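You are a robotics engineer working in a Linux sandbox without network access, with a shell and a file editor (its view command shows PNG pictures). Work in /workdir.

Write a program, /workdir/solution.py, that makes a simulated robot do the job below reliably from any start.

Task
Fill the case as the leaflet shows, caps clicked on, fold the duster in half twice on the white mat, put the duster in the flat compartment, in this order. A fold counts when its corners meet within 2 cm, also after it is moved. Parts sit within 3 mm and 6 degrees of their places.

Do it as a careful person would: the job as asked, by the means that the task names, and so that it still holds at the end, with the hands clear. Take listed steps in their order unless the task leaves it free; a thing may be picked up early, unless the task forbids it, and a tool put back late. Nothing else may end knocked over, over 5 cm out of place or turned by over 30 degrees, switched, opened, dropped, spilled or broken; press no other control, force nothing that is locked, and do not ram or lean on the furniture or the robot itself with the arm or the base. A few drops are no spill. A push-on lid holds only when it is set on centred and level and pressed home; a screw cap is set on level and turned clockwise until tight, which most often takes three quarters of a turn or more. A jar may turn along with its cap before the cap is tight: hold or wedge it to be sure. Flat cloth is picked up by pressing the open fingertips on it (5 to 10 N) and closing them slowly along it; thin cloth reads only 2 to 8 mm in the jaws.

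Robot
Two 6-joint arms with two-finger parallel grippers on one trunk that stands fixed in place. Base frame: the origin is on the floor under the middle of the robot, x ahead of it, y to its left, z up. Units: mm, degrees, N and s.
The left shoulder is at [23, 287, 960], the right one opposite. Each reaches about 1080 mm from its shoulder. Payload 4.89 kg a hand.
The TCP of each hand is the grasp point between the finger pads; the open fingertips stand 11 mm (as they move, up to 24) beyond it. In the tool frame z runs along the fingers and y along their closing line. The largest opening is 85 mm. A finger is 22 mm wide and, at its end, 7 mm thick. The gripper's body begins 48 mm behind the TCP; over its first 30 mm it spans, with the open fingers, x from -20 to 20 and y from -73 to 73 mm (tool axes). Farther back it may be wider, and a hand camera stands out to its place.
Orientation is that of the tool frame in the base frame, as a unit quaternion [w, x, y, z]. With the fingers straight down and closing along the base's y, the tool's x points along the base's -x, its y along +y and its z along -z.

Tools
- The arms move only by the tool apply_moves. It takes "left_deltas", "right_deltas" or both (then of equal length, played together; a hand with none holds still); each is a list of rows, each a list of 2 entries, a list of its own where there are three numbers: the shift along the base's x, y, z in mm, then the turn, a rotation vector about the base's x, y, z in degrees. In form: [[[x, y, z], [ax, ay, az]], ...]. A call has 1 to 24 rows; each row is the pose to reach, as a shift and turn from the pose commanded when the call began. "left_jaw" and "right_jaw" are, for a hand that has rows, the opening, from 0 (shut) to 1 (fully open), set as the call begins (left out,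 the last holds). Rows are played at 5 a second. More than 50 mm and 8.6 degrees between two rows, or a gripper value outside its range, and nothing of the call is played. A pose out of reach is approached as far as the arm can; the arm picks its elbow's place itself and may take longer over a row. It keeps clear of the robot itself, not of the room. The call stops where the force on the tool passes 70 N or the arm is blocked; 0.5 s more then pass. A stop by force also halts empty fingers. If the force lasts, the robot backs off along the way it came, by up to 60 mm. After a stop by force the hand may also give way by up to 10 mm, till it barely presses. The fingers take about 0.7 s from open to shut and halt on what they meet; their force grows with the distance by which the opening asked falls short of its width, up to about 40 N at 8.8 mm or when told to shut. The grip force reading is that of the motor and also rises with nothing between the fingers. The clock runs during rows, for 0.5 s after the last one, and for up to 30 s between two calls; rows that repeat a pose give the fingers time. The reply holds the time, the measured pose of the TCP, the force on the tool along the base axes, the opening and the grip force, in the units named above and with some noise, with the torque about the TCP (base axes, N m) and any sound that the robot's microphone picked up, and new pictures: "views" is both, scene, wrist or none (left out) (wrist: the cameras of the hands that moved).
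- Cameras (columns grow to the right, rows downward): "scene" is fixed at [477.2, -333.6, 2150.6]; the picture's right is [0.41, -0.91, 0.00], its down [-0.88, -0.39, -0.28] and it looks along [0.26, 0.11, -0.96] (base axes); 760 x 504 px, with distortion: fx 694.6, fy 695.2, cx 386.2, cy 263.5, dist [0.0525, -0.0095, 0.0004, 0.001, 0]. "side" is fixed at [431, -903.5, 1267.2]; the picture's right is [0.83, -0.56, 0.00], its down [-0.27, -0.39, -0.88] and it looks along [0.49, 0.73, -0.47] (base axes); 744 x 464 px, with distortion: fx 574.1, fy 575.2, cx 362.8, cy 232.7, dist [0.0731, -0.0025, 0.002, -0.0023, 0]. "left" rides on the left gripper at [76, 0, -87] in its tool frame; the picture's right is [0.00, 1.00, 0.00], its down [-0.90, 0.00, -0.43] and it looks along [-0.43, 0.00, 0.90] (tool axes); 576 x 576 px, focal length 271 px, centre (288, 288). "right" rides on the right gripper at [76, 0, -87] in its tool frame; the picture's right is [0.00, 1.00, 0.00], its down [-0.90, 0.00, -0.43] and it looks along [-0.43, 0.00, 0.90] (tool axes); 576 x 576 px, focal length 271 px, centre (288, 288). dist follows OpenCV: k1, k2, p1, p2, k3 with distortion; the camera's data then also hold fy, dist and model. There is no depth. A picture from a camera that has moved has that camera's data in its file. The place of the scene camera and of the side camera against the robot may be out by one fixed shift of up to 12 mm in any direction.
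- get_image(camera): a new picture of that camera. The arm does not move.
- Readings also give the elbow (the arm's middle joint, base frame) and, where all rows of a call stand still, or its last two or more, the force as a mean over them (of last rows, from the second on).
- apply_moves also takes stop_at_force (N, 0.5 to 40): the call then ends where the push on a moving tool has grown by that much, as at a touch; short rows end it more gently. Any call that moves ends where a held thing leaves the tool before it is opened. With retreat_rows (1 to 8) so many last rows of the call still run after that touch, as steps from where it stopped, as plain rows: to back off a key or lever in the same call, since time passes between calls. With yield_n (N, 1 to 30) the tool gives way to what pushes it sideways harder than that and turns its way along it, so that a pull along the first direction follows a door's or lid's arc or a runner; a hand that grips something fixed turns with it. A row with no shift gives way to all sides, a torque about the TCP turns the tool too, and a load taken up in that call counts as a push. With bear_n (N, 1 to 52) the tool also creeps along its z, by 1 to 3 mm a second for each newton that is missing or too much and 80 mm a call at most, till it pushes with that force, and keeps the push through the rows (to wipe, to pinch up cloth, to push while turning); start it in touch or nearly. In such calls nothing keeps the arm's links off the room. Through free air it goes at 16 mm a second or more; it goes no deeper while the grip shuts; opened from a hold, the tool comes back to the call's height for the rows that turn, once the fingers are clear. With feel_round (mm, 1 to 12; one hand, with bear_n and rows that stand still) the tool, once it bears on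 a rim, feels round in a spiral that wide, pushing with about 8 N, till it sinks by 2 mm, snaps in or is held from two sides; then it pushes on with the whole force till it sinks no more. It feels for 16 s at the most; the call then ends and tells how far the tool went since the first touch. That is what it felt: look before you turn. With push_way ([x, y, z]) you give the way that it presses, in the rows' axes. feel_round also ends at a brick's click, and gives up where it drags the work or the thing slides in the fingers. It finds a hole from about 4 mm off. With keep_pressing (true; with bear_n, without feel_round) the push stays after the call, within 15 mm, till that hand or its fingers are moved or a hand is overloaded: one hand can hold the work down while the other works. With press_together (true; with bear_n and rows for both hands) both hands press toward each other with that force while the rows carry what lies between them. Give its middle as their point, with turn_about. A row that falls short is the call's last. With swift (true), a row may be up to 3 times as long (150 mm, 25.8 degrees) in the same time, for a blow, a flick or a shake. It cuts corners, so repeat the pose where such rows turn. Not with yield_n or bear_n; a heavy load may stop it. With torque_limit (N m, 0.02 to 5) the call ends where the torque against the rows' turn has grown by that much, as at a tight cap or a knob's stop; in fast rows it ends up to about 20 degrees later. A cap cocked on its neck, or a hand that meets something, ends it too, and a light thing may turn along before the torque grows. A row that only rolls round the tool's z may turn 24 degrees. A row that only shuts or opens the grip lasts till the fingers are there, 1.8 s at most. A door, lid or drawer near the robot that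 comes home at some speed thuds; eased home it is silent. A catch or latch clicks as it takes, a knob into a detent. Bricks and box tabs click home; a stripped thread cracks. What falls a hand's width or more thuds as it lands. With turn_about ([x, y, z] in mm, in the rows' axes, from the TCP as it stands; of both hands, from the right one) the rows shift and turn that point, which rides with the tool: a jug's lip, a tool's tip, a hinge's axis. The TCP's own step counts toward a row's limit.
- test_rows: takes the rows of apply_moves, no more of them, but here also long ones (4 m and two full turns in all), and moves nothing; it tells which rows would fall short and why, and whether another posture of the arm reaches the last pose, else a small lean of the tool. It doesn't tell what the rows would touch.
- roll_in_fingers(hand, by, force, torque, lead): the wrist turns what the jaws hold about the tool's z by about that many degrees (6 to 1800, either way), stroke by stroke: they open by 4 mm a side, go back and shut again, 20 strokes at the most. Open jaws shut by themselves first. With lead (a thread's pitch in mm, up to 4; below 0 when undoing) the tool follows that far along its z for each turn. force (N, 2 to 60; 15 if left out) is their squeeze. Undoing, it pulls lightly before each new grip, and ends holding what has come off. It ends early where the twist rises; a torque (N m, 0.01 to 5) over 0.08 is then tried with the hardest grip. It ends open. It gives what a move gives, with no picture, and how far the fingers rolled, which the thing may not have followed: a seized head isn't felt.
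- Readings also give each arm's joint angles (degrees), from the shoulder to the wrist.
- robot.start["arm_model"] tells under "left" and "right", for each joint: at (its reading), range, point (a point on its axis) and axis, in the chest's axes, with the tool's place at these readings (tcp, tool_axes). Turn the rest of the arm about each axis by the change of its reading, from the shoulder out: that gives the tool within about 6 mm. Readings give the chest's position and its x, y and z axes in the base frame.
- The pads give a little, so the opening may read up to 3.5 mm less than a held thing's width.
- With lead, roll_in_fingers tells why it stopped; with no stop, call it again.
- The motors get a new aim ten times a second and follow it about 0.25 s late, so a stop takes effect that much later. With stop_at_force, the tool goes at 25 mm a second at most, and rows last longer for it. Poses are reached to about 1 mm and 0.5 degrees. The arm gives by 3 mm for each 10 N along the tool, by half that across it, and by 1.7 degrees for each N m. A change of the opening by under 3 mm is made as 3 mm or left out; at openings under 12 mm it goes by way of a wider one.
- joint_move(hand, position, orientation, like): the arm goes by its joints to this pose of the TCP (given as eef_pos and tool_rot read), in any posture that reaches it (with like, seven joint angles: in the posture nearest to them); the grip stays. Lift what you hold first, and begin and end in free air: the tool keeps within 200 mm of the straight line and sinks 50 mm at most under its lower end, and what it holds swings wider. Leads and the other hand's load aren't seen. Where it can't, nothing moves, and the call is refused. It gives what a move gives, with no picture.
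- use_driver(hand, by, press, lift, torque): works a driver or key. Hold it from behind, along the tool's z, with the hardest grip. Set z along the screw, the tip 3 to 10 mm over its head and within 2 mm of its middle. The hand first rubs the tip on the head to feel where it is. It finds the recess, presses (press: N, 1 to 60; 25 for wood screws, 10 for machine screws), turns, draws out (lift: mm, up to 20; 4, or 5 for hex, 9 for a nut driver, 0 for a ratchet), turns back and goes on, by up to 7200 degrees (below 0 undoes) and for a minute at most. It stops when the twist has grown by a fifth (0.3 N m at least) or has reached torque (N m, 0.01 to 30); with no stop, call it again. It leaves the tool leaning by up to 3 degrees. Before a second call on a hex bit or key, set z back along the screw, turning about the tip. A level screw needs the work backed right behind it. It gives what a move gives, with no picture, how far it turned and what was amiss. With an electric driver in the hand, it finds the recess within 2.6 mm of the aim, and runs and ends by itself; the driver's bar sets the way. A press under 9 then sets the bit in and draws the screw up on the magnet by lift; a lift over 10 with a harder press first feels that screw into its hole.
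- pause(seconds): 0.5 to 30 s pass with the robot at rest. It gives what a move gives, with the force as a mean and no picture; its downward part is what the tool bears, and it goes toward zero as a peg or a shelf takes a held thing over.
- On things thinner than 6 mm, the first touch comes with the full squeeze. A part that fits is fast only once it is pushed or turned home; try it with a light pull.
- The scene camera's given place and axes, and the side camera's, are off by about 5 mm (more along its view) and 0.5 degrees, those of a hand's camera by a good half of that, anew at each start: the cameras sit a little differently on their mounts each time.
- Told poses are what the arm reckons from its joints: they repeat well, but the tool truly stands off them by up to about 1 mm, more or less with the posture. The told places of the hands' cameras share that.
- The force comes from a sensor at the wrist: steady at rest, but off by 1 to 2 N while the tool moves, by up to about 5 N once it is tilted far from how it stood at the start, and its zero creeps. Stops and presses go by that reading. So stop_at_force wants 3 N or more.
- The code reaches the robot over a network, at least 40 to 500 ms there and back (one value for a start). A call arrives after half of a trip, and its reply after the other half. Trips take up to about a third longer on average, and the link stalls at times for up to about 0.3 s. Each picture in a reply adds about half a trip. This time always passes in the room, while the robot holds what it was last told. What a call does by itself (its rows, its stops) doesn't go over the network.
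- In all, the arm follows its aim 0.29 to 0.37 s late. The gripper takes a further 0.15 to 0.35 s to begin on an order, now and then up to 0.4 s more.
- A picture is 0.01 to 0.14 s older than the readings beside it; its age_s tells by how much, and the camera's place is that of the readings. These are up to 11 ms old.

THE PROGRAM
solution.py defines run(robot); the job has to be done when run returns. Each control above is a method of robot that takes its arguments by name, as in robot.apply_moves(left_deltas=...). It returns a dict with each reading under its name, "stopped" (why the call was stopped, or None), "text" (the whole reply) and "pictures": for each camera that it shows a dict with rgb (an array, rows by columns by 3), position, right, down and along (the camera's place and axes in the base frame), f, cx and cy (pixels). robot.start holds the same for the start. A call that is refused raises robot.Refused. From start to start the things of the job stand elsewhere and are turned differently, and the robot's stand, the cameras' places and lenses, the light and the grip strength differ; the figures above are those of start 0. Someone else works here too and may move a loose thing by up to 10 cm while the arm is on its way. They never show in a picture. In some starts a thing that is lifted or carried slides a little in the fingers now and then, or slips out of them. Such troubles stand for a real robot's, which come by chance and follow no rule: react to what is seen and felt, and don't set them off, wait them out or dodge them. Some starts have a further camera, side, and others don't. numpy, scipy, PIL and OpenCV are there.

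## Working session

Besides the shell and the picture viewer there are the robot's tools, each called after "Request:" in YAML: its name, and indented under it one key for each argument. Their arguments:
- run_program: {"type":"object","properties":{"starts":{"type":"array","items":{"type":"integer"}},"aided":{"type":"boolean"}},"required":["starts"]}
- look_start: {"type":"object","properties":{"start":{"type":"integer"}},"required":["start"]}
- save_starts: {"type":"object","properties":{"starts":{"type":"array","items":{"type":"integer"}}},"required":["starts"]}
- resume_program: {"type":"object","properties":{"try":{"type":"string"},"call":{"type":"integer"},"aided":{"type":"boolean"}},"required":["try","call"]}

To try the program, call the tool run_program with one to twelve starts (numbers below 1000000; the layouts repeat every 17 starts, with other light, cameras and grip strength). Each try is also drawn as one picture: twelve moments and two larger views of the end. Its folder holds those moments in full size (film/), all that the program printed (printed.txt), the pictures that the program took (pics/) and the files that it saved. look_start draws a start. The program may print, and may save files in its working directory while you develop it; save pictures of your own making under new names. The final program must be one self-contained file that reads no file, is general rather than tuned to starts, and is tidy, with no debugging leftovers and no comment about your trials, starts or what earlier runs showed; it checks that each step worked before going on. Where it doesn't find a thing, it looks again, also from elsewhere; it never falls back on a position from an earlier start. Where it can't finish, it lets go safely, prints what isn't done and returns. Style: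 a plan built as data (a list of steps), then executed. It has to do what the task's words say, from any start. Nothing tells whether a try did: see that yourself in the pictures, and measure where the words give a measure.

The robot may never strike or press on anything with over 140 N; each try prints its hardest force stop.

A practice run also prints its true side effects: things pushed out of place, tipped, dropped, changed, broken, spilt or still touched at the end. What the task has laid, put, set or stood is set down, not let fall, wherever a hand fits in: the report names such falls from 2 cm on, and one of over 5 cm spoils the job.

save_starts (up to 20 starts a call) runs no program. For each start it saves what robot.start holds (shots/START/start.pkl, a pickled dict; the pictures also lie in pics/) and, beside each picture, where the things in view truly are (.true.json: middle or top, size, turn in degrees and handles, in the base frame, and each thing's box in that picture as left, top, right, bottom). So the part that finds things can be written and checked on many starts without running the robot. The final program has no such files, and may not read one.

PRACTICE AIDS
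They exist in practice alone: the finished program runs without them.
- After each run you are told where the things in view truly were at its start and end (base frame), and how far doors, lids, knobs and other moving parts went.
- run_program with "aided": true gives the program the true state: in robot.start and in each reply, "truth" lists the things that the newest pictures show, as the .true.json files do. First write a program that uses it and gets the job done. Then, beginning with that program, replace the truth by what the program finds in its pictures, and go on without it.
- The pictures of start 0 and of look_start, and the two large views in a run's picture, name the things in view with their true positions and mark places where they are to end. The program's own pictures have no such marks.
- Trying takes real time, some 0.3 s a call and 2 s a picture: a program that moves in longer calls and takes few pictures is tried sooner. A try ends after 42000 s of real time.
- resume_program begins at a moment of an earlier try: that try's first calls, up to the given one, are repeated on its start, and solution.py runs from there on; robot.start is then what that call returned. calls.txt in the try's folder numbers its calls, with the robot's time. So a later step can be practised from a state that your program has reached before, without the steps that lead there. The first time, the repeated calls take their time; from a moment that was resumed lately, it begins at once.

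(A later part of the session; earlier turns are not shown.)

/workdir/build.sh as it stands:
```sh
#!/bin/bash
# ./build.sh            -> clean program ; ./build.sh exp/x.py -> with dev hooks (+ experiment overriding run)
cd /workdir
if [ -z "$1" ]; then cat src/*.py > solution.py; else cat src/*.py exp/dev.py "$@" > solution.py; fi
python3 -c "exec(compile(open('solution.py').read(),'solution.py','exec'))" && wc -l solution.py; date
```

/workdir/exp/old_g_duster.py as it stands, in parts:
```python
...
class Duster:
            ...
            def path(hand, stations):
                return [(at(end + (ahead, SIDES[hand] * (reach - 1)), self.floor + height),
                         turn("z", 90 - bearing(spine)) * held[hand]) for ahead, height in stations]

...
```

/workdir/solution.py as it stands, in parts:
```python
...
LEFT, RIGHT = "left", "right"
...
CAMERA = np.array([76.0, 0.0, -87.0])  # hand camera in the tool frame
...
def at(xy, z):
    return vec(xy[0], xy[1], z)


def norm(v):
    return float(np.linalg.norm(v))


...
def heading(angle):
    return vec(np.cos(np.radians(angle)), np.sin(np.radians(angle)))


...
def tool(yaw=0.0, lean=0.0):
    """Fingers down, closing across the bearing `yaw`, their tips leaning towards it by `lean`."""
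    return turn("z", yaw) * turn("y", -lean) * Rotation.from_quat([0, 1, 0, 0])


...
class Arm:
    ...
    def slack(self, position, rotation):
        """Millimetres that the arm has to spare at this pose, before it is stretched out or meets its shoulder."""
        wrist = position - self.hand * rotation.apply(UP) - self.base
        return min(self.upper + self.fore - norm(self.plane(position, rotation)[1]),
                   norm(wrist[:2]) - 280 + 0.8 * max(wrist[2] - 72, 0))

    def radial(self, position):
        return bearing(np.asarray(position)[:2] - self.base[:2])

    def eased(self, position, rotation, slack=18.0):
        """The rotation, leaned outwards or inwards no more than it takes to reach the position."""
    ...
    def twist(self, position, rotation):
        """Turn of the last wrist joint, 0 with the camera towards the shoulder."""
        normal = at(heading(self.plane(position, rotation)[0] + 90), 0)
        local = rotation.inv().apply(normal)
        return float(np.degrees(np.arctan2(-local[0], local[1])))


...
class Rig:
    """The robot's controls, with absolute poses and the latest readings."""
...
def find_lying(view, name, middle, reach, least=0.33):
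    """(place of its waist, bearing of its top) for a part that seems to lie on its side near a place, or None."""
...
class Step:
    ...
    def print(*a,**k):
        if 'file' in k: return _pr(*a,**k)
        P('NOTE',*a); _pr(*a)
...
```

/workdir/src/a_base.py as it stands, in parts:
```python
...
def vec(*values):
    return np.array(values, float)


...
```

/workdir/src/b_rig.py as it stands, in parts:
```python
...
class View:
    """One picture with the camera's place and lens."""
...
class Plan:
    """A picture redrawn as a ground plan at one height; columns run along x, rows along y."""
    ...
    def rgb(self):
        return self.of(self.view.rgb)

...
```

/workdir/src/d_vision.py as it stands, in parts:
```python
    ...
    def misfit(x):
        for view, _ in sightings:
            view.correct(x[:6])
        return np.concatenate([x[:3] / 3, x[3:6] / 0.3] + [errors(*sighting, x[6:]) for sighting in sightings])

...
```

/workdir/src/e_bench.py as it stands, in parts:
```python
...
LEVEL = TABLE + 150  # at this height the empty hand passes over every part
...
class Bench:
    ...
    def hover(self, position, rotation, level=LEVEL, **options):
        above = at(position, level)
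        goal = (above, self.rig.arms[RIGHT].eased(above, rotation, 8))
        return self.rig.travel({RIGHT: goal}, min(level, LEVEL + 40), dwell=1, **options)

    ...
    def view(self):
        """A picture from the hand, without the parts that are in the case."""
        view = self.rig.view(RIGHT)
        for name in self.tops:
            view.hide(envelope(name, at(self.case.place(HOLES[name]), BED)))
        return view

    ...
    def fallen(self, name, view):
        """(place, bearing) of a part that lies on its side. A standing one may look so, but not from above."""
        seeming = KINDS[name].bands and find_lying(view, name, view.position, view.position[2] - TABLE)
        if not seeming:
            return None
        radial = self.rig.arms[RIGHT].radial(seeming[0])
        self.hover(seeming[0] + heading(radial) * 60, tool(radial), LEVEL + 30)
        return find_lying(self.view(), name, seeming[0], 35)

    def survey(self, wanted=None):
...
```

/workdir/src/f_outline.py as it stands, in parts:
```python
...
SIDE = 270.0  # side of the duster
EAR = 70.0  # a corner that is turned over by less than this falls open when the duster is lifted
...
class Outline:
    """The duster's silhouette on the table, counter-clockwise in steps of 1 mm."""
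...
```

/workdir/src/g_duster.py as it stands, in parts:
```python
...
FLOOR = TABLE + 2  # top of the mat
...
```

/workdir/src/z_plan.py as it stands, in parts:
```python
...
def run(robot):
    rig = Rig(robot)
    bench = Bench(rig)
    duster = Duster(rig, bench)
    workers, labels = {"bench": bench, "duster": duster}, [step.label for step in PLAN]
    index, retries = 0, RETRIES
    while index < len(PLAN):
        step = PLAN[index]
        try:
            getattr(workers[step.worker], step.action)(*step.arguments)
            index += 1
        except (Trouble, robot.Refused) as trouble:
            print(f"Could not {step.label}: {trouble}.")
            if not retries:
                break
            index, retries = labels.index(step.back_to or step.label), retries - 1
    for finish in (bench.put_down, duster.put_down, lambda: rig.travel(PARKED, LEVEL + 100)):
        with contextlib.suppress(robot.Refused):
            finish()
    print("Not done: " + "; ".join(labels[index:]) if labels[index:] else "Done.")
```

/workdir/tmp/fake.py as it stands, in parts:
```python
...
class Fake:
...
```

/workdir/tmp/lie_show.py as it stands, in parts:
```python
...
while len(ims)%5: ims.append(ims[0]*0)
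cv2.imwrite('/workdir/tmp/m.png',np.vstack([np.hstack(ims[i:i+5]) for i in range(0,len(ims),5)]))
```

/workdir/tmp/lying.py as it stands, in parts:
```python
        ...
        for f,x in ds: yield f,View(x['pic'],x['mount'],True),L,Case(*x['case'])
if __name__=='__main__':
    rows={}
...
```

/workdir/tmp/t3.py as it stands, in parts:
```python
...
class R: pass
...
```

```bash
cd /workdir && grep -H "left the tool" runs/*/log.txt | grep -E "hover|lower|bring|aim" | cut -c1-170; echo; for d in runs/*; do if grep -q "===== seat" $d/log.txt 2>/dev/null; then echo -n "$(basename $d) "; fi; done
```

```text
runs/009_start17/log.txt:#151 t=304 r=858 aim/hover  r[ 923.9 -399.7  889.3] F[ 0 -1 -1] g0.0/26  stopped in row 4 (right hand): the held thing left the tool; the command
runs/056_start10/log.txt:#73 t=169 r=453 aim/hover  r[ 685.3 -289.1  914.6] F[0 0 0] g0.0/32  STOP 4 (right hand): the held thing left the tool
runs/056_start10/log.txt:#136 t=289 r=788 aim/hover  r[ 838.9 -374.8  889.5] F[0 0 0] g0.0/28  heard: thud | STOP 8 (right hand): the held thing left the tool
runs/056_start3/log.txt:#30 t=56 r=116 aim/hover  r[ 397.1 -493.2  917.3] F[0 0 0] g0.0/29  STOP 5 (right hand): the held thing left the tool
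runs/056_start8/log.txt:#60 t=99 r=240 aim/hover  r[ 863.3 -235.   914.9] F[0 0 0] g0.0/33  heard: thud | STOP 6 (right hand): the held thing left the tool
runs/067_start10/log.txt:#43 t=84 r=264 aim/hover  r[ 876.  -282.8  924. ] F[0 0 0] g0.0/32  STOP 5 (right hand): the held thing left the tool
runs/067_start10/log.txt:#157 t=305 r=1178 put_down/hover  r[ 728.3 -177.3  903.5] F[1 1 0] g0.0/33  STOP 4 (right hand): the held thing left the tool
runs/067_start3/log.txt:#132 t=282 r=1081 put_down/lower  r[ 448.1 -625.5  846.1] F[ 1  0 -1] g0.0/31  STOP 3 (right hand): the held thing left the tool

009_start17 009_start3 009_start31 056_start10 056_start3 056_start8 064_start34 064_start37 064_start38 064_start40 064_start42 064_start46 067_start10 067_start3 067_start8 
```

View /workdir/runs/067_start8/pics/021_right.png

```text
The path /workdir/runs/067_start8/pics/021_right.png does not exist. Please provide a valid path.
```

```bash
cd /workdir && ls runs/067_start8/pics | sed -n 14,40p | grep png | tr '\n' ' '; python3 - <<'EOF'
p='src/e_bench.py'; s=open(p).read()
s=s.replace('''        radial = self.rig.arms[RIGHT].radial(seeming[0])
        self.hover(seeming[0] + heading(radial) * 60, tool(radial), LEVEL + 30)
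        return find_lying(self.view(), name, seeming[0], 35)
''','''        arm, place = self.rig.arms[RIGHT], seeming[0]
        yaw = arm.radial(place) + 140 * (norm(place - arm.base[:2]) > 840)
        self.hover(place + heading(yaw) * 60, tool(yaw), LEVEL + 30)
        return find_lying(self.view(), name, place, 35)
''')
open(p,'w').write(s)
EOF
./build.sh; cat > tmp/v.py <<'EOF'
import sys; sys.path.insert(0,'/workdir/tmp')
exec(open('/workdir/solution.py').read().split('# ================================================================ dev')[0])
from fake import Fake
rig=Rig(Fake(8)); arm=rig.arms[RIGHT]
for r in (250,300,500,800,839,841,900,950,1000,1050):
    place=arm.base[:2]+heading(5)*r; yaw=arm.radial(place)+140*(r>840); p=at(place+heading(yaw)*60,LEVEL+30); R=arm.eased(p,tool(yaw),8)
    cam=p+R.apply(CAMERA); ax=R.apply(np.array([[0,1,0],[-.9,0,-.43],[-.43,0,.9]])); l=ax@(at(place,760)-cam)
    print(r,'off nadir %.0f'%np.degrees(np.arctan(norm(cam[:2]-place)/(cam[2]-760))),'px',(288+271*l[:2]/l[2]).round(),'twist %.0f slack %.0f'%(arm.twist(p,R),arm.slack(p,R)))
EOF
python3 tmp/v.py
```

```text
007_right.png 009_right.png 012_right.png 014_right.png 017_right.png 023_right.png 026_right.png 028_right.png 031_right.png 033_right.png 036_right.png 038_right.png 041_right.png 043_right.png 1839 solution.py
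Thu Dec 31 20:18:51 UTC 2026
250 off nadir 4 px [288. 179.] twist 26 slack 134
300 off nadir 4 px [288. 179.] twist 22 slack 184
500 off nadir 4 px [288. 179.] twist 14 slack 329
800 off nadir 4 px [288. 179.] twist 9 slack 41
839 off nadir 4 px [288. 172.] twist 9 slack 12
841 off nadir 4 px [288. 179.] twist 147 slack 103
900 off nadir 4 px [288. 179.] twist 146 slack 46
950 off nadir 3 px [297. 189.] twist 146 slack 15
1000 off nadir 3 px [318. 214.] twist 146 slack 10
1050 off nadir 8 px [345. 247.] twist 145 slack 14
```

View /workdir/runs/067_start8/pics/014_right.png

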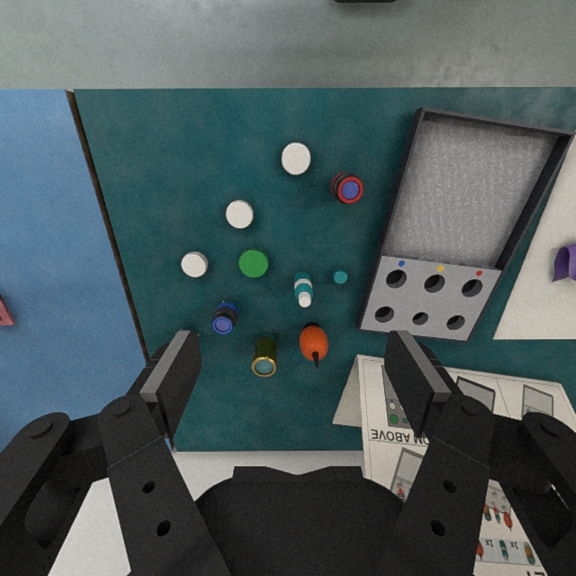

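View /workdir/runs/067_start8/pics/026_right.png

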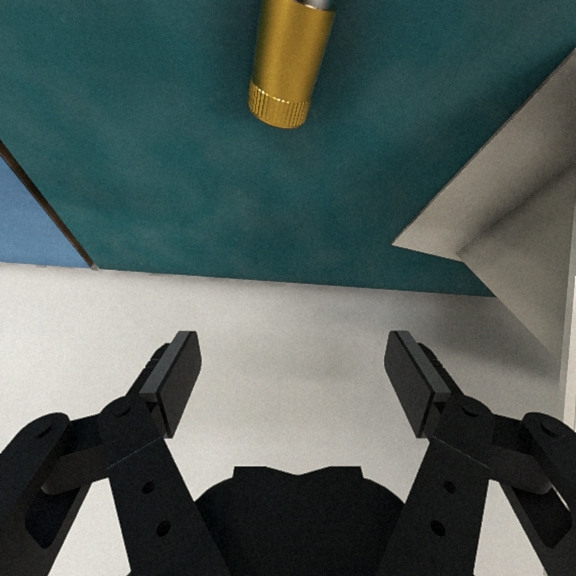

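```bash
cd /workdir && sed -i 's/self.hover(place + heading(yaw) \* 60, tool(yaw), LEVEL + 30)/self.hover(place + heading(yaw) * 42, tool(yaw), LEVEL + 30)/' src/e_bench.py && sed -i 's/heading(yaw)\*60/heading(yaw)*42/' tmp/v.py && ./build.sh && python3 tmp/v.py; cat src/e_bench.py | sed -n '/def fallen/,/def shows/p'; awk 'length>120' solution.py
```

```text
1839 solution.py
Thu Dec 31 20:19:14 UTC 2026
250 off nadir 8 px [288. 202.] twist 27 slack 116
300 off nadir 8 px [288. 202.] twist 23 slack 166
500 off nadir 8 px [288. 202.] twist 14 slack 346
800 off nadir 8 px [288. 202.] twist 9 slack 58
839 off nadir 8 px [288. 202.] twist 9 slack 20
841 off nadir 8 px [288. 202.] twist 148 slack 90
900 off nadir 8 px [288. 202.] twist 147 slack 33
950 off nadir 6 px [300. 216.] twist 147 slack 11
1000 off nadir 5 px [324. 243.] twist 147 slack 13
1050 off nadir 8 px [350. 275.] twist 146 slack 14
    def fallen(self, name, view):
        """(place, bearing) of a part that lies on its side. A standing one may look so, but not from above."""
        seeming = KINDS[name].bands and find_lying(view, name, view.position, view.position[2] - TABLE)
        if not seeming:
            return None
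        arm, place = self.rig.arms[RIGHT], seeming[0]
        yaw = arm.radial(place) + 140 * (norm(place - arm.base[:2]) > 840)
        self.hover(place + heading(yaw) * 42, tool(yaw), LEVEL + 30)
        return find_lying(self.view(), name, place, 35)

    def survey(self, wanted=None):
        """Look over the table from one place after another, until the wanted part (or all) is known to stand."""
        for x, y, height in SURVEY:
            self.hover(self.case.place((x, y)), tool(0), TABLE + height, jaw=JAW_MAX)
            view = self.view()
            lying = wanted and self.fallen(wanted, view)
            self.notice(view)
            if lying:
                self.forget(wanted)
                self.stand_up(wanted, *lying)
            names = [name for name, _ in self.loose]
            if wanted in names or len(names) == sum(self.left.values()):
                return
        if wanted:
            raise Trouble(f"no {wanted} stands on the table")

    def shows(self, name, hole, floor):
```

```bash
cd /workdir && sed -i 's/except (Trouble, robot.Refused) as trouble:/except (Trouble, ValueError, robot.Refused) as trouble:/' src/z_plan.py && ./build.sh && cp solution.py exp/clean_v1.py && python3 -m pyflakes solution.py 2>/dev/null; tail -28 solution.py; grep -n "open(\|pickle\|truth" solution.py | head
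```

```text
1839 solution.py
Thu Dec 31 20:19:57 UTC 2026
    Step(SPREAD, "duster", "spread"),
    Step("fold the duster in half", "duster", "halve", back_to=SPREAD),
    Step("fold it in half again", "duster", "quarter", back_to=SPREAD),
    Step("put it in the compartment", "duster", "stow", back_to=SPREAD),
]
RETRIES = 9


def run(robot):
    rig = Rig(robot)
    bench = Bench(rig)
    duster = Duster(rig, bench)
    workers, labels = {"bench": bench, "duster": duster}, [step.label for step in PLAN]
    index, retries = 0, RETRIES
    while index < len(PLAN):
        step = PLAN[index]
        try:
            getattr(workers[step.worker], step.action)(*step.arguments)
            index += 1
        except (Trouble, ValueError, robot.Refused) as trouble:
            print(f"Could not {step.label}: {trouble}.")
            if not retries:
                break
            index, retries = labels.index(step.back_to or step.label), retries - 1
    for finish in (bench.put_down, duster.put_down, lambda: rig.travel(PARKED, LEVEL + 100)):
        with contextlib.suppress(robot.Refused):
            finish()
    print("Not done: " + "; ".join(labels[index:]) if labels[index:] else "Done.")
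```

Request:
run_program:
  starts: [35,36,39,41,43,45]

```text
start 35: the program ran to its end; ended at 779 s after 378 calls; force stops 0; side effects: none; picture: runs/068_start35/film.png
truly, at the start (base frame, mm): eyepiece case middle [679.0, -10.0, 752.0], turned -88.0 degrees; red eyepiece middle [665.0, -167.0, 771.0], turned -5.0 degrees; yellow eyepiece middle [810.0, -174.0, 771.0], turned 110.0 degrees; blue eyepiece middle [635.0, -371.0, 771.0], turned -83.0 degrees; brass extender tube middle [597.0, -161.0, 779.0], turned 17.0 degrees; lens fluid bottle middle [556.0, -246.0, 780.0], turned -95.0 degrees; orange dust blower middle [814.0, -251.0, 791.0], turned -73.0 degrees; white eye cap middle [802.0, -395.0, 747.0], turned -50.0 degrees; white eye cap middle [620.0, -291.0, 747.0], turned -146.0 degrees; white eye cap middle [533.0, -339.0, 747.0], turned -59.0 degrees; green tube cap middle [714.0, -262.0, 747.0], turned -122.0 degrees; teal bottle cap middle [738.0, -369.0, 747.0], turned -68.0 degrees; duster middle [609.0, 322.0, 758.0], its own corners [[568.0, 380.0, 743.0], [611.0, 316.0, 743.0], [703.0, 233.0, 743.0], [585.0, 268.0, 743.0]], 19% lying open; white mat top [690.0, 300.0, 742.0], turned -90.0 degrees; flat compartment top [613.0, -13.0, 745.0], turned -88.0 degrees
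truly, at the end (base frame, mm): eyepiece case middle [679.0, -10.0, 752.0], turned -87.0 degrees; red eyepiece middle [737.0, 55.0, 776.0], turned 15.0 degrees; yellow eyepiece middle [740.0, -7.0, 776.0], turned 140.0 degrees; blue eyepiece middle [742.0, -69.0, 776.0], turned -60.0 degrees; brass extender tube middle [807.0, -66.0, 784.0], turned 17.0 degrees; lens fluid bottle middle [805.0, -4.0, 785.0], turned -53.0 degrees; orange dust blower middle [802.0, 57.0, 796.0], turned -16.0 degrees; white eye cap middle [740.0, -7.0, 803.0], turned -13.0 degrees; white eye cap middle [737.0, 55.0, 803.0], turned -116.0 degrees; white eye cap middle [742.0, -69.0, 803.0], turned -34.0 degrees; green tube cap middle [807.0, -66.0, 819.0], turned -102.0 degrees; teal bottle cap middle [805.0, -4.0, 821.0], turned -43.0 degrees; duster middle [606.0, -10.0, 749.0], its own corners [[655.0, 61.0, 752.0], [672.0, 45.0, 746.0], [673.0, 58.0, 746.0], [669.0, 58.0, 747.0]], 26% lying open; white mat top [690.0, 300.0, 742.0], turned -90.0 degrees; flat compartment top [613.0, -13.0, 745.0], turned -87.0 degrees
Could not spread the duster: it does not lie flat.
Done.

start 36: the program ran to its end; ended at 1439 s after 752 calls; force stops 0; side effects: none; picture: runs/068_start36/film.png
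truly, at the start (base frame, mm): eyepiece case middle [764.0, -46.0, 752.0], turned -93.0 degrees; red eyepiece middle [867.0, -246.0, 771.0], turned 109.0 degrees; yellow eyepiece middle [614.0, -194.0, 771.0], turned 170.0 degrees; blue eyepiece middle [718.0, -220.0, 771.0], turned -8.0 degrees; brass extender tube middle [647.0, -425.0, 779.0], turned 129.0 degrees; lens fluid bottle middle [716.0, -460.0, 780.0], turned -49.0 degrees; orange dust blower middle [796.0, -255.0, 791.0], turned 131.0 degrees; white eye cap middle [867.0, -346.0, 747.0], turned 74.0 degrees; white eye cap middle [803.0, -464.0, 747.0], turned -20.0 degrees; white eye cap middle [957.0, -351.0, 747.0], turned -157.0 degrees; green tube cap middle [676.0, -324.0, 747.0], turned 45.0 degrees; teal bottle cap middle [584.0, -329.0, 747.0], turned 177.0 degrees; duster middle [703.0, 275.0, 757.0], its own corners [[679.0, 369.0, 743.0], [696.0, 294.0, 742.0], [772.0, 164.0, 743.0], [765.0, 194.0, 743.0]], 22% lying open; white mat top [740.0, 250.0, 742.0], turned -90.0 degrees; flat compartment top [698.0, -43.0, 745.0], turned -93.0 degrees
truly, at the end (base frame, mm): eyepiece case middle [763.0, -47.0, 752.0], turned -93.0 degrees; red eyepiece middle [826.0, 13.0, 776.0], turned 143.0 degrees; yellow eyepiece middle [824.0, -50.0, 776.0], turned -24.0 degrees; blue eyepiece middle [820.0, -112.0, 776.0], turned -12.0 degrees; brass extender tube middle [885.0, -115.0, 784.0], turned 151.0 degrees; lens fluid bottle middle [888.0, -52.0, 785.0], turned 10.0 degrees; orange dust blower middle [891.0, 10.0, 796.0], turned 178.0 degrees; white eye cap middle [826.0, 13.0, 803.0], turned 110.0 degrees; white eye cap middle [824.0, -50.0, 803.0], turned 17.0 degrees; white eye cap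 middle [820.0, -112.0, 803.0], turned -131.0 degrees; green tube cap middle [885.0, -115.0, 819.0], turned 66.0 degrees; teal bottle cap middle [888.0, -52.0, 821.0], turned -170.0 degrees; duster middle [689.0, -35.0, 748.0], its own corners [[751.0, 28.0, 751.0], [751.0, 29.0, 757.0], [749.0, 33.0, 756.0], [751.0, 28.0, 750.0]], 25% lying open; white mat top [740.0, 250.0, 742.0], turned -90.0 degrees; flat compartment top [697.0, -43.0, 745.0], turned -93.0 degrees
Could not spread the duster: it does not lie flat.
Could not spread the duster: it does not lie flat.
Could not spread the duster: it could not be hung up by two corners.
Could not spread the duster: it does not lie flat.
Could not spread the duster: it does not lie flat.
Could not spread the duster: it does not lie flat.
Could not spread the duster: it does not lie flat.
Done.

start 39: the program ran to its end; ended at 2157 s after 984 calls; force stops 0; side effects: none; picture: runs/068_start39/film.png
truly, at the start (base frame, mm): eyepiece case middle [706.0, 8.0, 752.0], turned -91.0 degrees; red eyepiece middle [734.0, -131.0, 771.0], turned -99.0 degrees; yellow eyepiece middle [537.0, -158.0, 771.0], turned 73.0 degrees; blue eyepiece middle [600.0, -347.0, 771.0], turned -162.0 degrees; brass extender tube middle [621.0, -174.0, 779.0], turned -69.0 degrees; lens fluid bottle middle [660.0, -415.0, 780.0], turned -82.0 degrees; orange dust blower middle [797.0, -269.0, 791.0], turned 5.0 degrees; white eye cap middle [581.0, -244.0, 747.0], turned 66.0 degrees; white eye cap middle [672.0, -280.0, 747.0], turned -41.0 degrees; white eye cap middle [791.0, -343.0, 747.0], turned 142.0 degrees; green tube cap middle [887.0, -373.0, 747.0], turned -173.0 degrees; teal bottle cap middle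 [526.0, -374.0, 747.0], turned -104.0 degrees; duster middle [695.0, 292.0, 759.0], its own corners [[704.0, 370.0, 743.0], [727.0, 308.0, 745.0], [719.0, 171.0, 743.0], [706.0, 313.0, 778.0]], 19% lying open; white mat top [690.0, 300.0, 742.0], turned -90.0 degrees; flat compartment top [640.0, 9.0, 745.0], turned -91.0 degrees
truly, at the end (base frame, mm): eyepiece case middle [706.0, 8.0, 752.0], turned -91.0 degrees; red eyepiece middle [768.0, 70.0, 776.0], turned -80.0 degrees; yellow eyepiece middle [767.0, 8.0, 776.0], turned 91.0 degrees; blue eyepiece middle [766.0, -54.0, 776.0], turned -143.0 degrees; brass extender tube middle [831.0, -55.0, 784.0], turned -68.0 degrees; lens fluid bottle middle [832.0, 7.0, 785.0], turned -30.0 degrees; orange dust blower middle [832.0, 69.0, 796.0], turned -37.0 degrees; white eye cap middle [766.0, -54.0, 803.0], turned 82.0 degrees; white eye cap middle [768.0, 70.0, 803.0], turned -20.0 degrees; white eye cap middle [767.0, 8.0, 803.0], turned 168.0 degrees; green tube cap middle [831.0, -55.0, 819.0], turned -155.0 degrees; teal bottle cap middle [832.0, 7.0, 821.0], turned -79.0 degrees; duster middle [686.0, 348.0, 747.0], its own corners [[650.0, 365.0, 747.0], [725.0, 530.0, 744.0], [524.0, 344.0, 746.0], [669.0, 178.0, 757.0]], 65% lying open; white mat top [690.0, 300.0, 742.0], turned -90.0 degrees; flat compartment top [640.0, 9.0, 745.0], turned -91.0 degrees
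Could not spread the duster: it could not be hung up by two corners.
Could not spread the duster: it does not lie flat.
Could not spread the duster: it does not lie flat.
Could not spread the duster: it does not lie flat.
Could not fold it in half again: the quarters do not lie on each other.
Could not spread the duster: it could not be hung up by two corners.
Could not spread the duster: it could not be hung up by two corners.
Could not spread the duster: it does not lie flat.
Could not spread the duster: it does not lie flat.
Could not spread the duster: it does not lie flat.
Not done: spread the duster; fold the duster in half; fold it in half again; put it in the compartment

start 41: the program ran to its end; ended at 778 s after 375 calls; force stops 0; side effects: none; picture: runs/068_start41/film.png
truly, at the start (base frame, mm): eyepiece case middle [709.0, -2.0, 752.0], turned -93.0 degrees; red eyepiece middle [578.0, -431.0, 771.0], turned -46.0 degrees; yellow eyepiece middle [900.0, -232.0, 771.0], turned -87.0 degrees; blue eyepiece middle [811.0, -212.0, 771.0], turned 148.0 degrees; brass extender tube middle [688.0, -175.0, 779.0], turned 11.0 degrees; lens fluid bottle middle [812.0, -154.0, 780.0], turned -113.0 degrees; orange dust blower middle [907.0, -316.0, 791.0], turned 166.0 degrees; white eye cap middle [583.0, -185.0, 747.0], turned 90.0 degrees; white eye cap middle [777.0, -416.0, 747.0], turned -135.0 degrees; white eye cap middle [788.0, -336.0, 747.0], turned -101.0 degrees; green tube cap middle [595.0, -265.0, 747.0], turned 113.0 degrees; teal bottle cap middle [718.0, -356.0, 747.0], turned -63.0 degrees; duster middle [613.0, 290.0, 762.0], its own corners [[596.0, 371.0, 743.0], [623.0, 298.0, 742.0], [664.0, 176.0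, 743.0], [575.0, 270.0, 742.0]], 20% lying open; white mat top [690.0, 300.0, 742.0], turned -90.0 degrees; flat compartment top [643.0, 2.0, 745.0], turned -93.0 degrees
truly, at the end (base frame, mm): eyepiece case middle [707.0, -3.0, 752.0], turned -93.0 degrees; red eyepiece middle [770.0, 56.0, 776.0], turned 4.0 degrees; yellow eyepiece middle [767.0, -6.0, 776.0], turned -61.0 degrees; blue eyepiece middle [764.0, -68.0, 776.0], turned 159.0 degrees; brass extender tube middle [828.0, -72.0, 784.0], turned 16.0 degrees; lens fluid bottle middle [832.0, -10.0, 785.0], turned -120.0 degrees; orange dust blower middle [835.0, 52.0, 796.0], turned -145.0 degrees; white eye cap middle [767.0, -6.0, 803.0], turned 104.0 degrees; white eye cap middle [764.0, -68.0, 803.0], turned -101.0 degrees; white eye cap middle [770.0, 56.0, 803.0], turned -73.0 degrees; green tube cap middle [828.0, -72.0, 819.0], turned 122.0 degrees; teal bottle cap middle [832.0, -10.0, 821.0], turned -40.0 degrees; duster middle [633.0, 7.0, 748.0], its own corners [[699.0, 65.0, 754.0], [696.0, 70.0, 747.0], [697.0, 69.0, 748.0], [700.0, 71.0, 749.0]], 26% lying open; white mat top [690.0, 300.0, 742.0], turned -90.0 degrees; flat compartment top [641.0, 1.0, 745.0], turned -93.0 degrees
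Could not spread the duster: it does not lie flat.
Done.

start 43: the program ran to its end; ended at 853 s after 422 calls; force stops 0; side effects: none; picture: runs/068_start43/film.png
truly, at the start (base frame, mm): eyepiece case middle [778.0, -107.0, 752.0], turned -90.0 degrees; red eyepiece middle [643.0, -353.0, 771.0], turned -162.0 degrees; yellow eyepiece middle [746.0, -294.0, 771.0], turned 19.0 degrees; blue eyepiece middle [684.0, -515.0, 771.0], turned -82.0 degrees; brass extender tube middle [712.0, -406.0, 779.0], turned 133.0 degrees; lens fluid bottle middle [645.0, -262.0, 780.0], turned 43.0 degrees; orange dust blower middle [842.0, -304.0, 791.0], turned 114.0 degrees; white eye cap middle [853.0, -410.0, 747.0], turned -128.0 degrees; white eye cap middle [747.0, -527.0, 747.0], turned -79.0 degrees; white eye cap middle [827.0, -480.0, 747.0], turned 3.0 degrees; green tube cap middle [572.0, -299.0, 747.0], turned -48.0 degrees; teal bottle cap middle [585.0, -396.0, 747.0], turned -65.0 degrees; duster middle [761.0, 246.0, 763.0], its own corners [[758.0, 330.0, 743.0], [792.0, 251.0, 743.0], [798.0, 130.0, 743.0], [719.0, 229.0, 742.0]], 19% lying open; white mat top [740.0, 200.0, 742.0], turned -90.0 degrees; flat compartment top [712.0, -107.0, 745.0], turned -90.0 degrees
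truly, at the end (base frame, mm): eyepiece case middle [778.0, -107.0, 752.0], turned -90.0 degrees; red eyepiece middle [839.0, -45.0, 776.0], turned -127.0 degrees; yellow eyepiece middle [839.0, -107.0, 776.0], turned 67.0 degrees; blue eyepiece middle [838.0, -169.0, 776.0], turned -58.0 degrees; brass extender tube middle [903.0, -170.0, 784.0], turned 149.0 degrees; lens fluid bottle middle [904.0, -108.0, 785.0], turned 80.0 degrees; orange dust blower middle [904.0, -46.0, 796.0], turned 82.0 degrees; white eye cap middle [839.0, -107.0, 803.0], turned -91.0 degrees; white eye cap middle [838.0, -169.0, 803.0], turned -38.0 degrees; white eye cap middle [839.0, -45.0, 803.0], turned 53.0 degrees; green tube cap middle [903.0, -170.0, 819.0], turned -37.0 degrees; teal bottle cap middle [904.0, -108.0, 821.0], turned -49.0 degrees; duster middle [703.0, -99.0, 748.0], its own corners [[758.0, -31.0, 747.0], [761.0, -31.0, 746.0], [767.0, -31.0, 752.0], [766.0, -32.0, 748.0]], 26% lying open; white mat top [740.0, 200.0, 742.0], turned -90.0 degrees; flat compartment top [712.0, -107.0, 745.0], turned -90.0 degrees
Could not fold the duster in half: the halves do not lie on each other.
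Done.

start 45: the program ran to its end; ended at 1939 s after 853 calls; force stops 0; side effects: none; picture: runs/068_start45/film.png
truly, at the start (base frame, mm): eyepiece case middle [770.0, 9.0, 752.0], turned -89.0 degrees; red eyepiece middle [849.0, -280.0, 771.0], turned 157.0 degrees; yellow eyepiece middle [827.0, -176.0, 771.0], turned -127.0 degrees; blue eyepiece middle [717.0, -276.0, 771.0], turned -16.0 degrees; brass extender tube middle [884.0, -412.0, 779.0], turned 15.0 degrees; lens fluid bottle middle [653.0, -278.0, 780.0], turned -25.0 degrees; orange dust blower middle [690.0, -204.0, 791.0], turned -51.0 degrees; white eye cap middle [619.0, -221.0, 747.0], turned -13.0 degrees; white eye cap middle [673.0, -416.0, 747.0], turned 161.0 degrees; white eye cap middle [760.0, -378.0, 747.0], turned -67.0 degrees; green tube cap middle [936.0, -279.0, 747.0], turned -129.0 degrees; teal bottle cap middle [617.0, -153.0, 747.0], turned -75.0 degrees; duster middle [761.0, 274.0, 761.0], its own corners [[726.0, 353.0, 743.0], [768.0, 281.0, 742.0], [838.0, 182.0, 743.0], [731.0, 239.0, 759.0]], 19% lying open; white mat top [790.0, 300.0, 742.0], turned -90.0 degrees; flat compartment top [704.0, 8.0, 745.0], turned -89.0 degrees
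truly, at the end (base frame, mm): eyepiece case middle [770.0, 10.0, 752.0], turned -89.0 degrees; red eyepiece middle [829.0, 72.0, 776.0], turned -165.0 degrees; yellow eyepiece middle [831.0, 10.0, 776.0], turned -100.0 degrees; blue eyepiece middle [831.0, -52.0, 776.0], turned 5.0 degrees; brass extender tube middle [896.0, -51.0, 784.0], turned 39.0 degrees; lens fluid bottle middle [895.0, 11.0, 785.0], turned 31.0 degrees; orange dust blower middle [894.0, 74.0, 796.0], turned -3.0 degrees; white eye cap middle [831.0, 10.0, 803.0], turned 4.0 degrees; white eye cap middle [831.0, -52.0, 803.0], turned -159.0 degrees; white eye cap middle [829.0, 72.0, 803.0], turned -31.0 degrees; green tube cap middle [896.0, -51.0, 819.0], turned -114.0 degrees; teal bottle cap middle [895.0, 11.0, 821.0], turned -83.0 degrees; duster middle [770.0, 333.0, 747.0], its own corners [[757.0, 157.0, 747.0], [612.0, 336.0, 741.0], [803.0, 524.0, 750.0], [757.0, 342.0, 751.0]], 60% lying open; white mat top [790.0, 300.0, 742.0], turned -90.0 degrees; flat compartment top [704.0, 9.0, 745.0], turned -89.0 degrees
Could not spread the duster: it does not lie flat.
Could not spread the duster: it does not lie flat.
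Could not fold the duster in half: the halves do not lie on each other.
Could not spread the duster: it does not lie flat.
Could not spread the duster: it could not be hung up by two corners.
Could not fold it in half again: not both layers of its end came into the jaws.
Could not spread the duster: it does not lie flat.
Could not spread the duster: it could not be hung up by two corners.
Could not spread the duster: it does not lie flat.
Could not spread the duster: it does not lie flat.
Not done: spread the duster; fold the duster in half; fold it in half again; put it in the compartment
```

```bash
cd /workdir; ls runs/068_start39 runs/068_start39/pics | head -20; ls runs/068_start39/pics | wc -l; sed -n '200,300p' runs/068_start39/calls.txt | cut -c1-150 | head -60
```

```text
runs/068_start39:
calls.txt
film
film.png
pics
printed.txt
solution.py

runs/068_start39/pics:
000_left.json
000_left.png
000_right.json
000_right.png
000_scene.json
000_scene.png
000_side.json
000_side.png
002_scene.json
002_scene.png
004_right.json
384
200 375.8 s apply_moves
201 379.0 s apply_moves
202 384.8 s pause
203 385.0 s get_image
204 387.0 s apply_moves
205 387.3 s get_image
206 390.1 s apply_moves
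207 390.4 s get_image
208 393.9 s apply_moves
209 395.5 s apply_moves
210 397.6 s apply_moves
211 399.8 s apply_moves
212 405.5 s apply_moves
213 408.0 s apply_moves
214 409.4 s apply_moves
215 411.5 s apply_moves
216 417.2 s pause
217 417.5 s get_image
218 419.5 s apply_moves
219 419.8 s get_image
220 421.8 s apply_moves
221 422.1 s get_image
222 424.9 s apply_moves
223 426.6 s apply_moves
224 428.6 s apply_moves
225 430.9 s apply_moves
226 436.4 s apply_moves
227 438.8 s apply_moves
228 440.3 s apply_moves
229 442.3 s apply_moves
230 448.1 s pause
231 448.4 s get_image
232 450.4 s apply_moves
233 450.6 s get_image
234 452.6 s apply_moves
235 452.9 s get_image
236 455.9 s apply_moves
237 457.6 s apply_moves
238 463.6 s apply_moves
239 466.3 s apply_moves
240 471.8 s apply_moves
241 474.0 s apply_moves
242 475.4 s apply_moves
243 477.5 s apply_moves
244 483.2 s pause
245 483.5 s get_image
246 485.5 s apply_moves
247 485.7 s get_image
248 487.7 s apply_moves
249 488.0 s get_image
250 491.0 s apply_moves
251 492.6 s apply_moves
252 494.5 s apply_moves
253 497.1 s apply_moves
254 502.6 s apply_moves
255 505.2 s apply_moves
256 506.9 s apply_moves
257 509.1 s apply_moves
258 514.9 s pause
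259 515.1 s get_image
```

```bash
cd /workdir && cat > tmp/looks.py <<'EOF'
import sys,json,glob,os
exec(open('/workdir/exp/clean_v1.py').read())
def load(f):
    j=json.load(open(f[:-4]+'.json')); j['rgb']=cv2.imread(f)[:,:,::-1].copy(); return View(j,np.zeros(6),True)
MATS={35:(690,300),36:(740,250),39:(690,300),41:(690,300),43:(740,200),45:(790,300)}
def looks(k):
    out=[]; mat=vec(*MATS[k]); hang=0
    for f in sorted(glob.glob('/workdir/runs/068_start%d/pics/*.png'%k),key=lambda f:int(os.path.basename(f).split('_')[0])):
        n=int(os.path.basename(f).split('_')[0])
        if n<150 or not f.endswith(('left.png','right.png')): continue
        v=load(f)
        if v.axes[2,2]>-0.6: hang+=1; continue
        if f.endswith('right.png'): continue
        out.append((n,hang//3,v,mat)); hang=0
    return out
if __name__=='__main__':
    ims=[]
    for k in map(int,sys.argv[1:]):
        last=None
        for n,h,v,mat in looks(k):
            plan=Plan(v,mat+(-5,20),250,FLOOR+1)
            try: o=Outline(Plan(v,mat,340,FLOOR+1))
            except Trouble: continue
            if last is not None and not h and norm(o.middle-last.middle)<4 and abs(o.cover-last.cover)<0.02: continue
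            last=o
            im=np.clip(plan.rgb[:,:,::-1]*(225/np.percentile(plan.rgb,97)),0,255).astype(np.uint8); im=np.ascontiguousarray(im.transpose(1,0,2)[::-1,::-1])
            im=cv2.resize(im,(250,250),interpolation=cv2.INTER_AREA)
            cv2.putText(im,'%d#%d %s %.2f'%(k,n,'H%d'%h if h else '',o.cover),(3,16),0,0.55,(0,0,255) if h else (0,255,255),2)
            if o.cover>0.8: cv2.putText(im,'mis %.0f'%o.misfit(SIDE-4,SIDE-4,EAR),(3,240),0,0.55,(0,255,255),2)
            ims.append(im)
    while len(ims)%8: ims.append(ims[0]*0)
    cv2.imwrite('/workdir/tmp/m.png',np.vstack([np.hstack(ims[i:i+8]) for i in range(0,len(ims),8)]))
EOF
python3 tmp/looks.py 39 && cp tmp/m.png tmp/m39.png; python3 tmp/looks.py 45 && cp tmp/m.png tmp/m45.png; python3 tmp/looks.py 36 35 41 43
```

```text
(no output)
```

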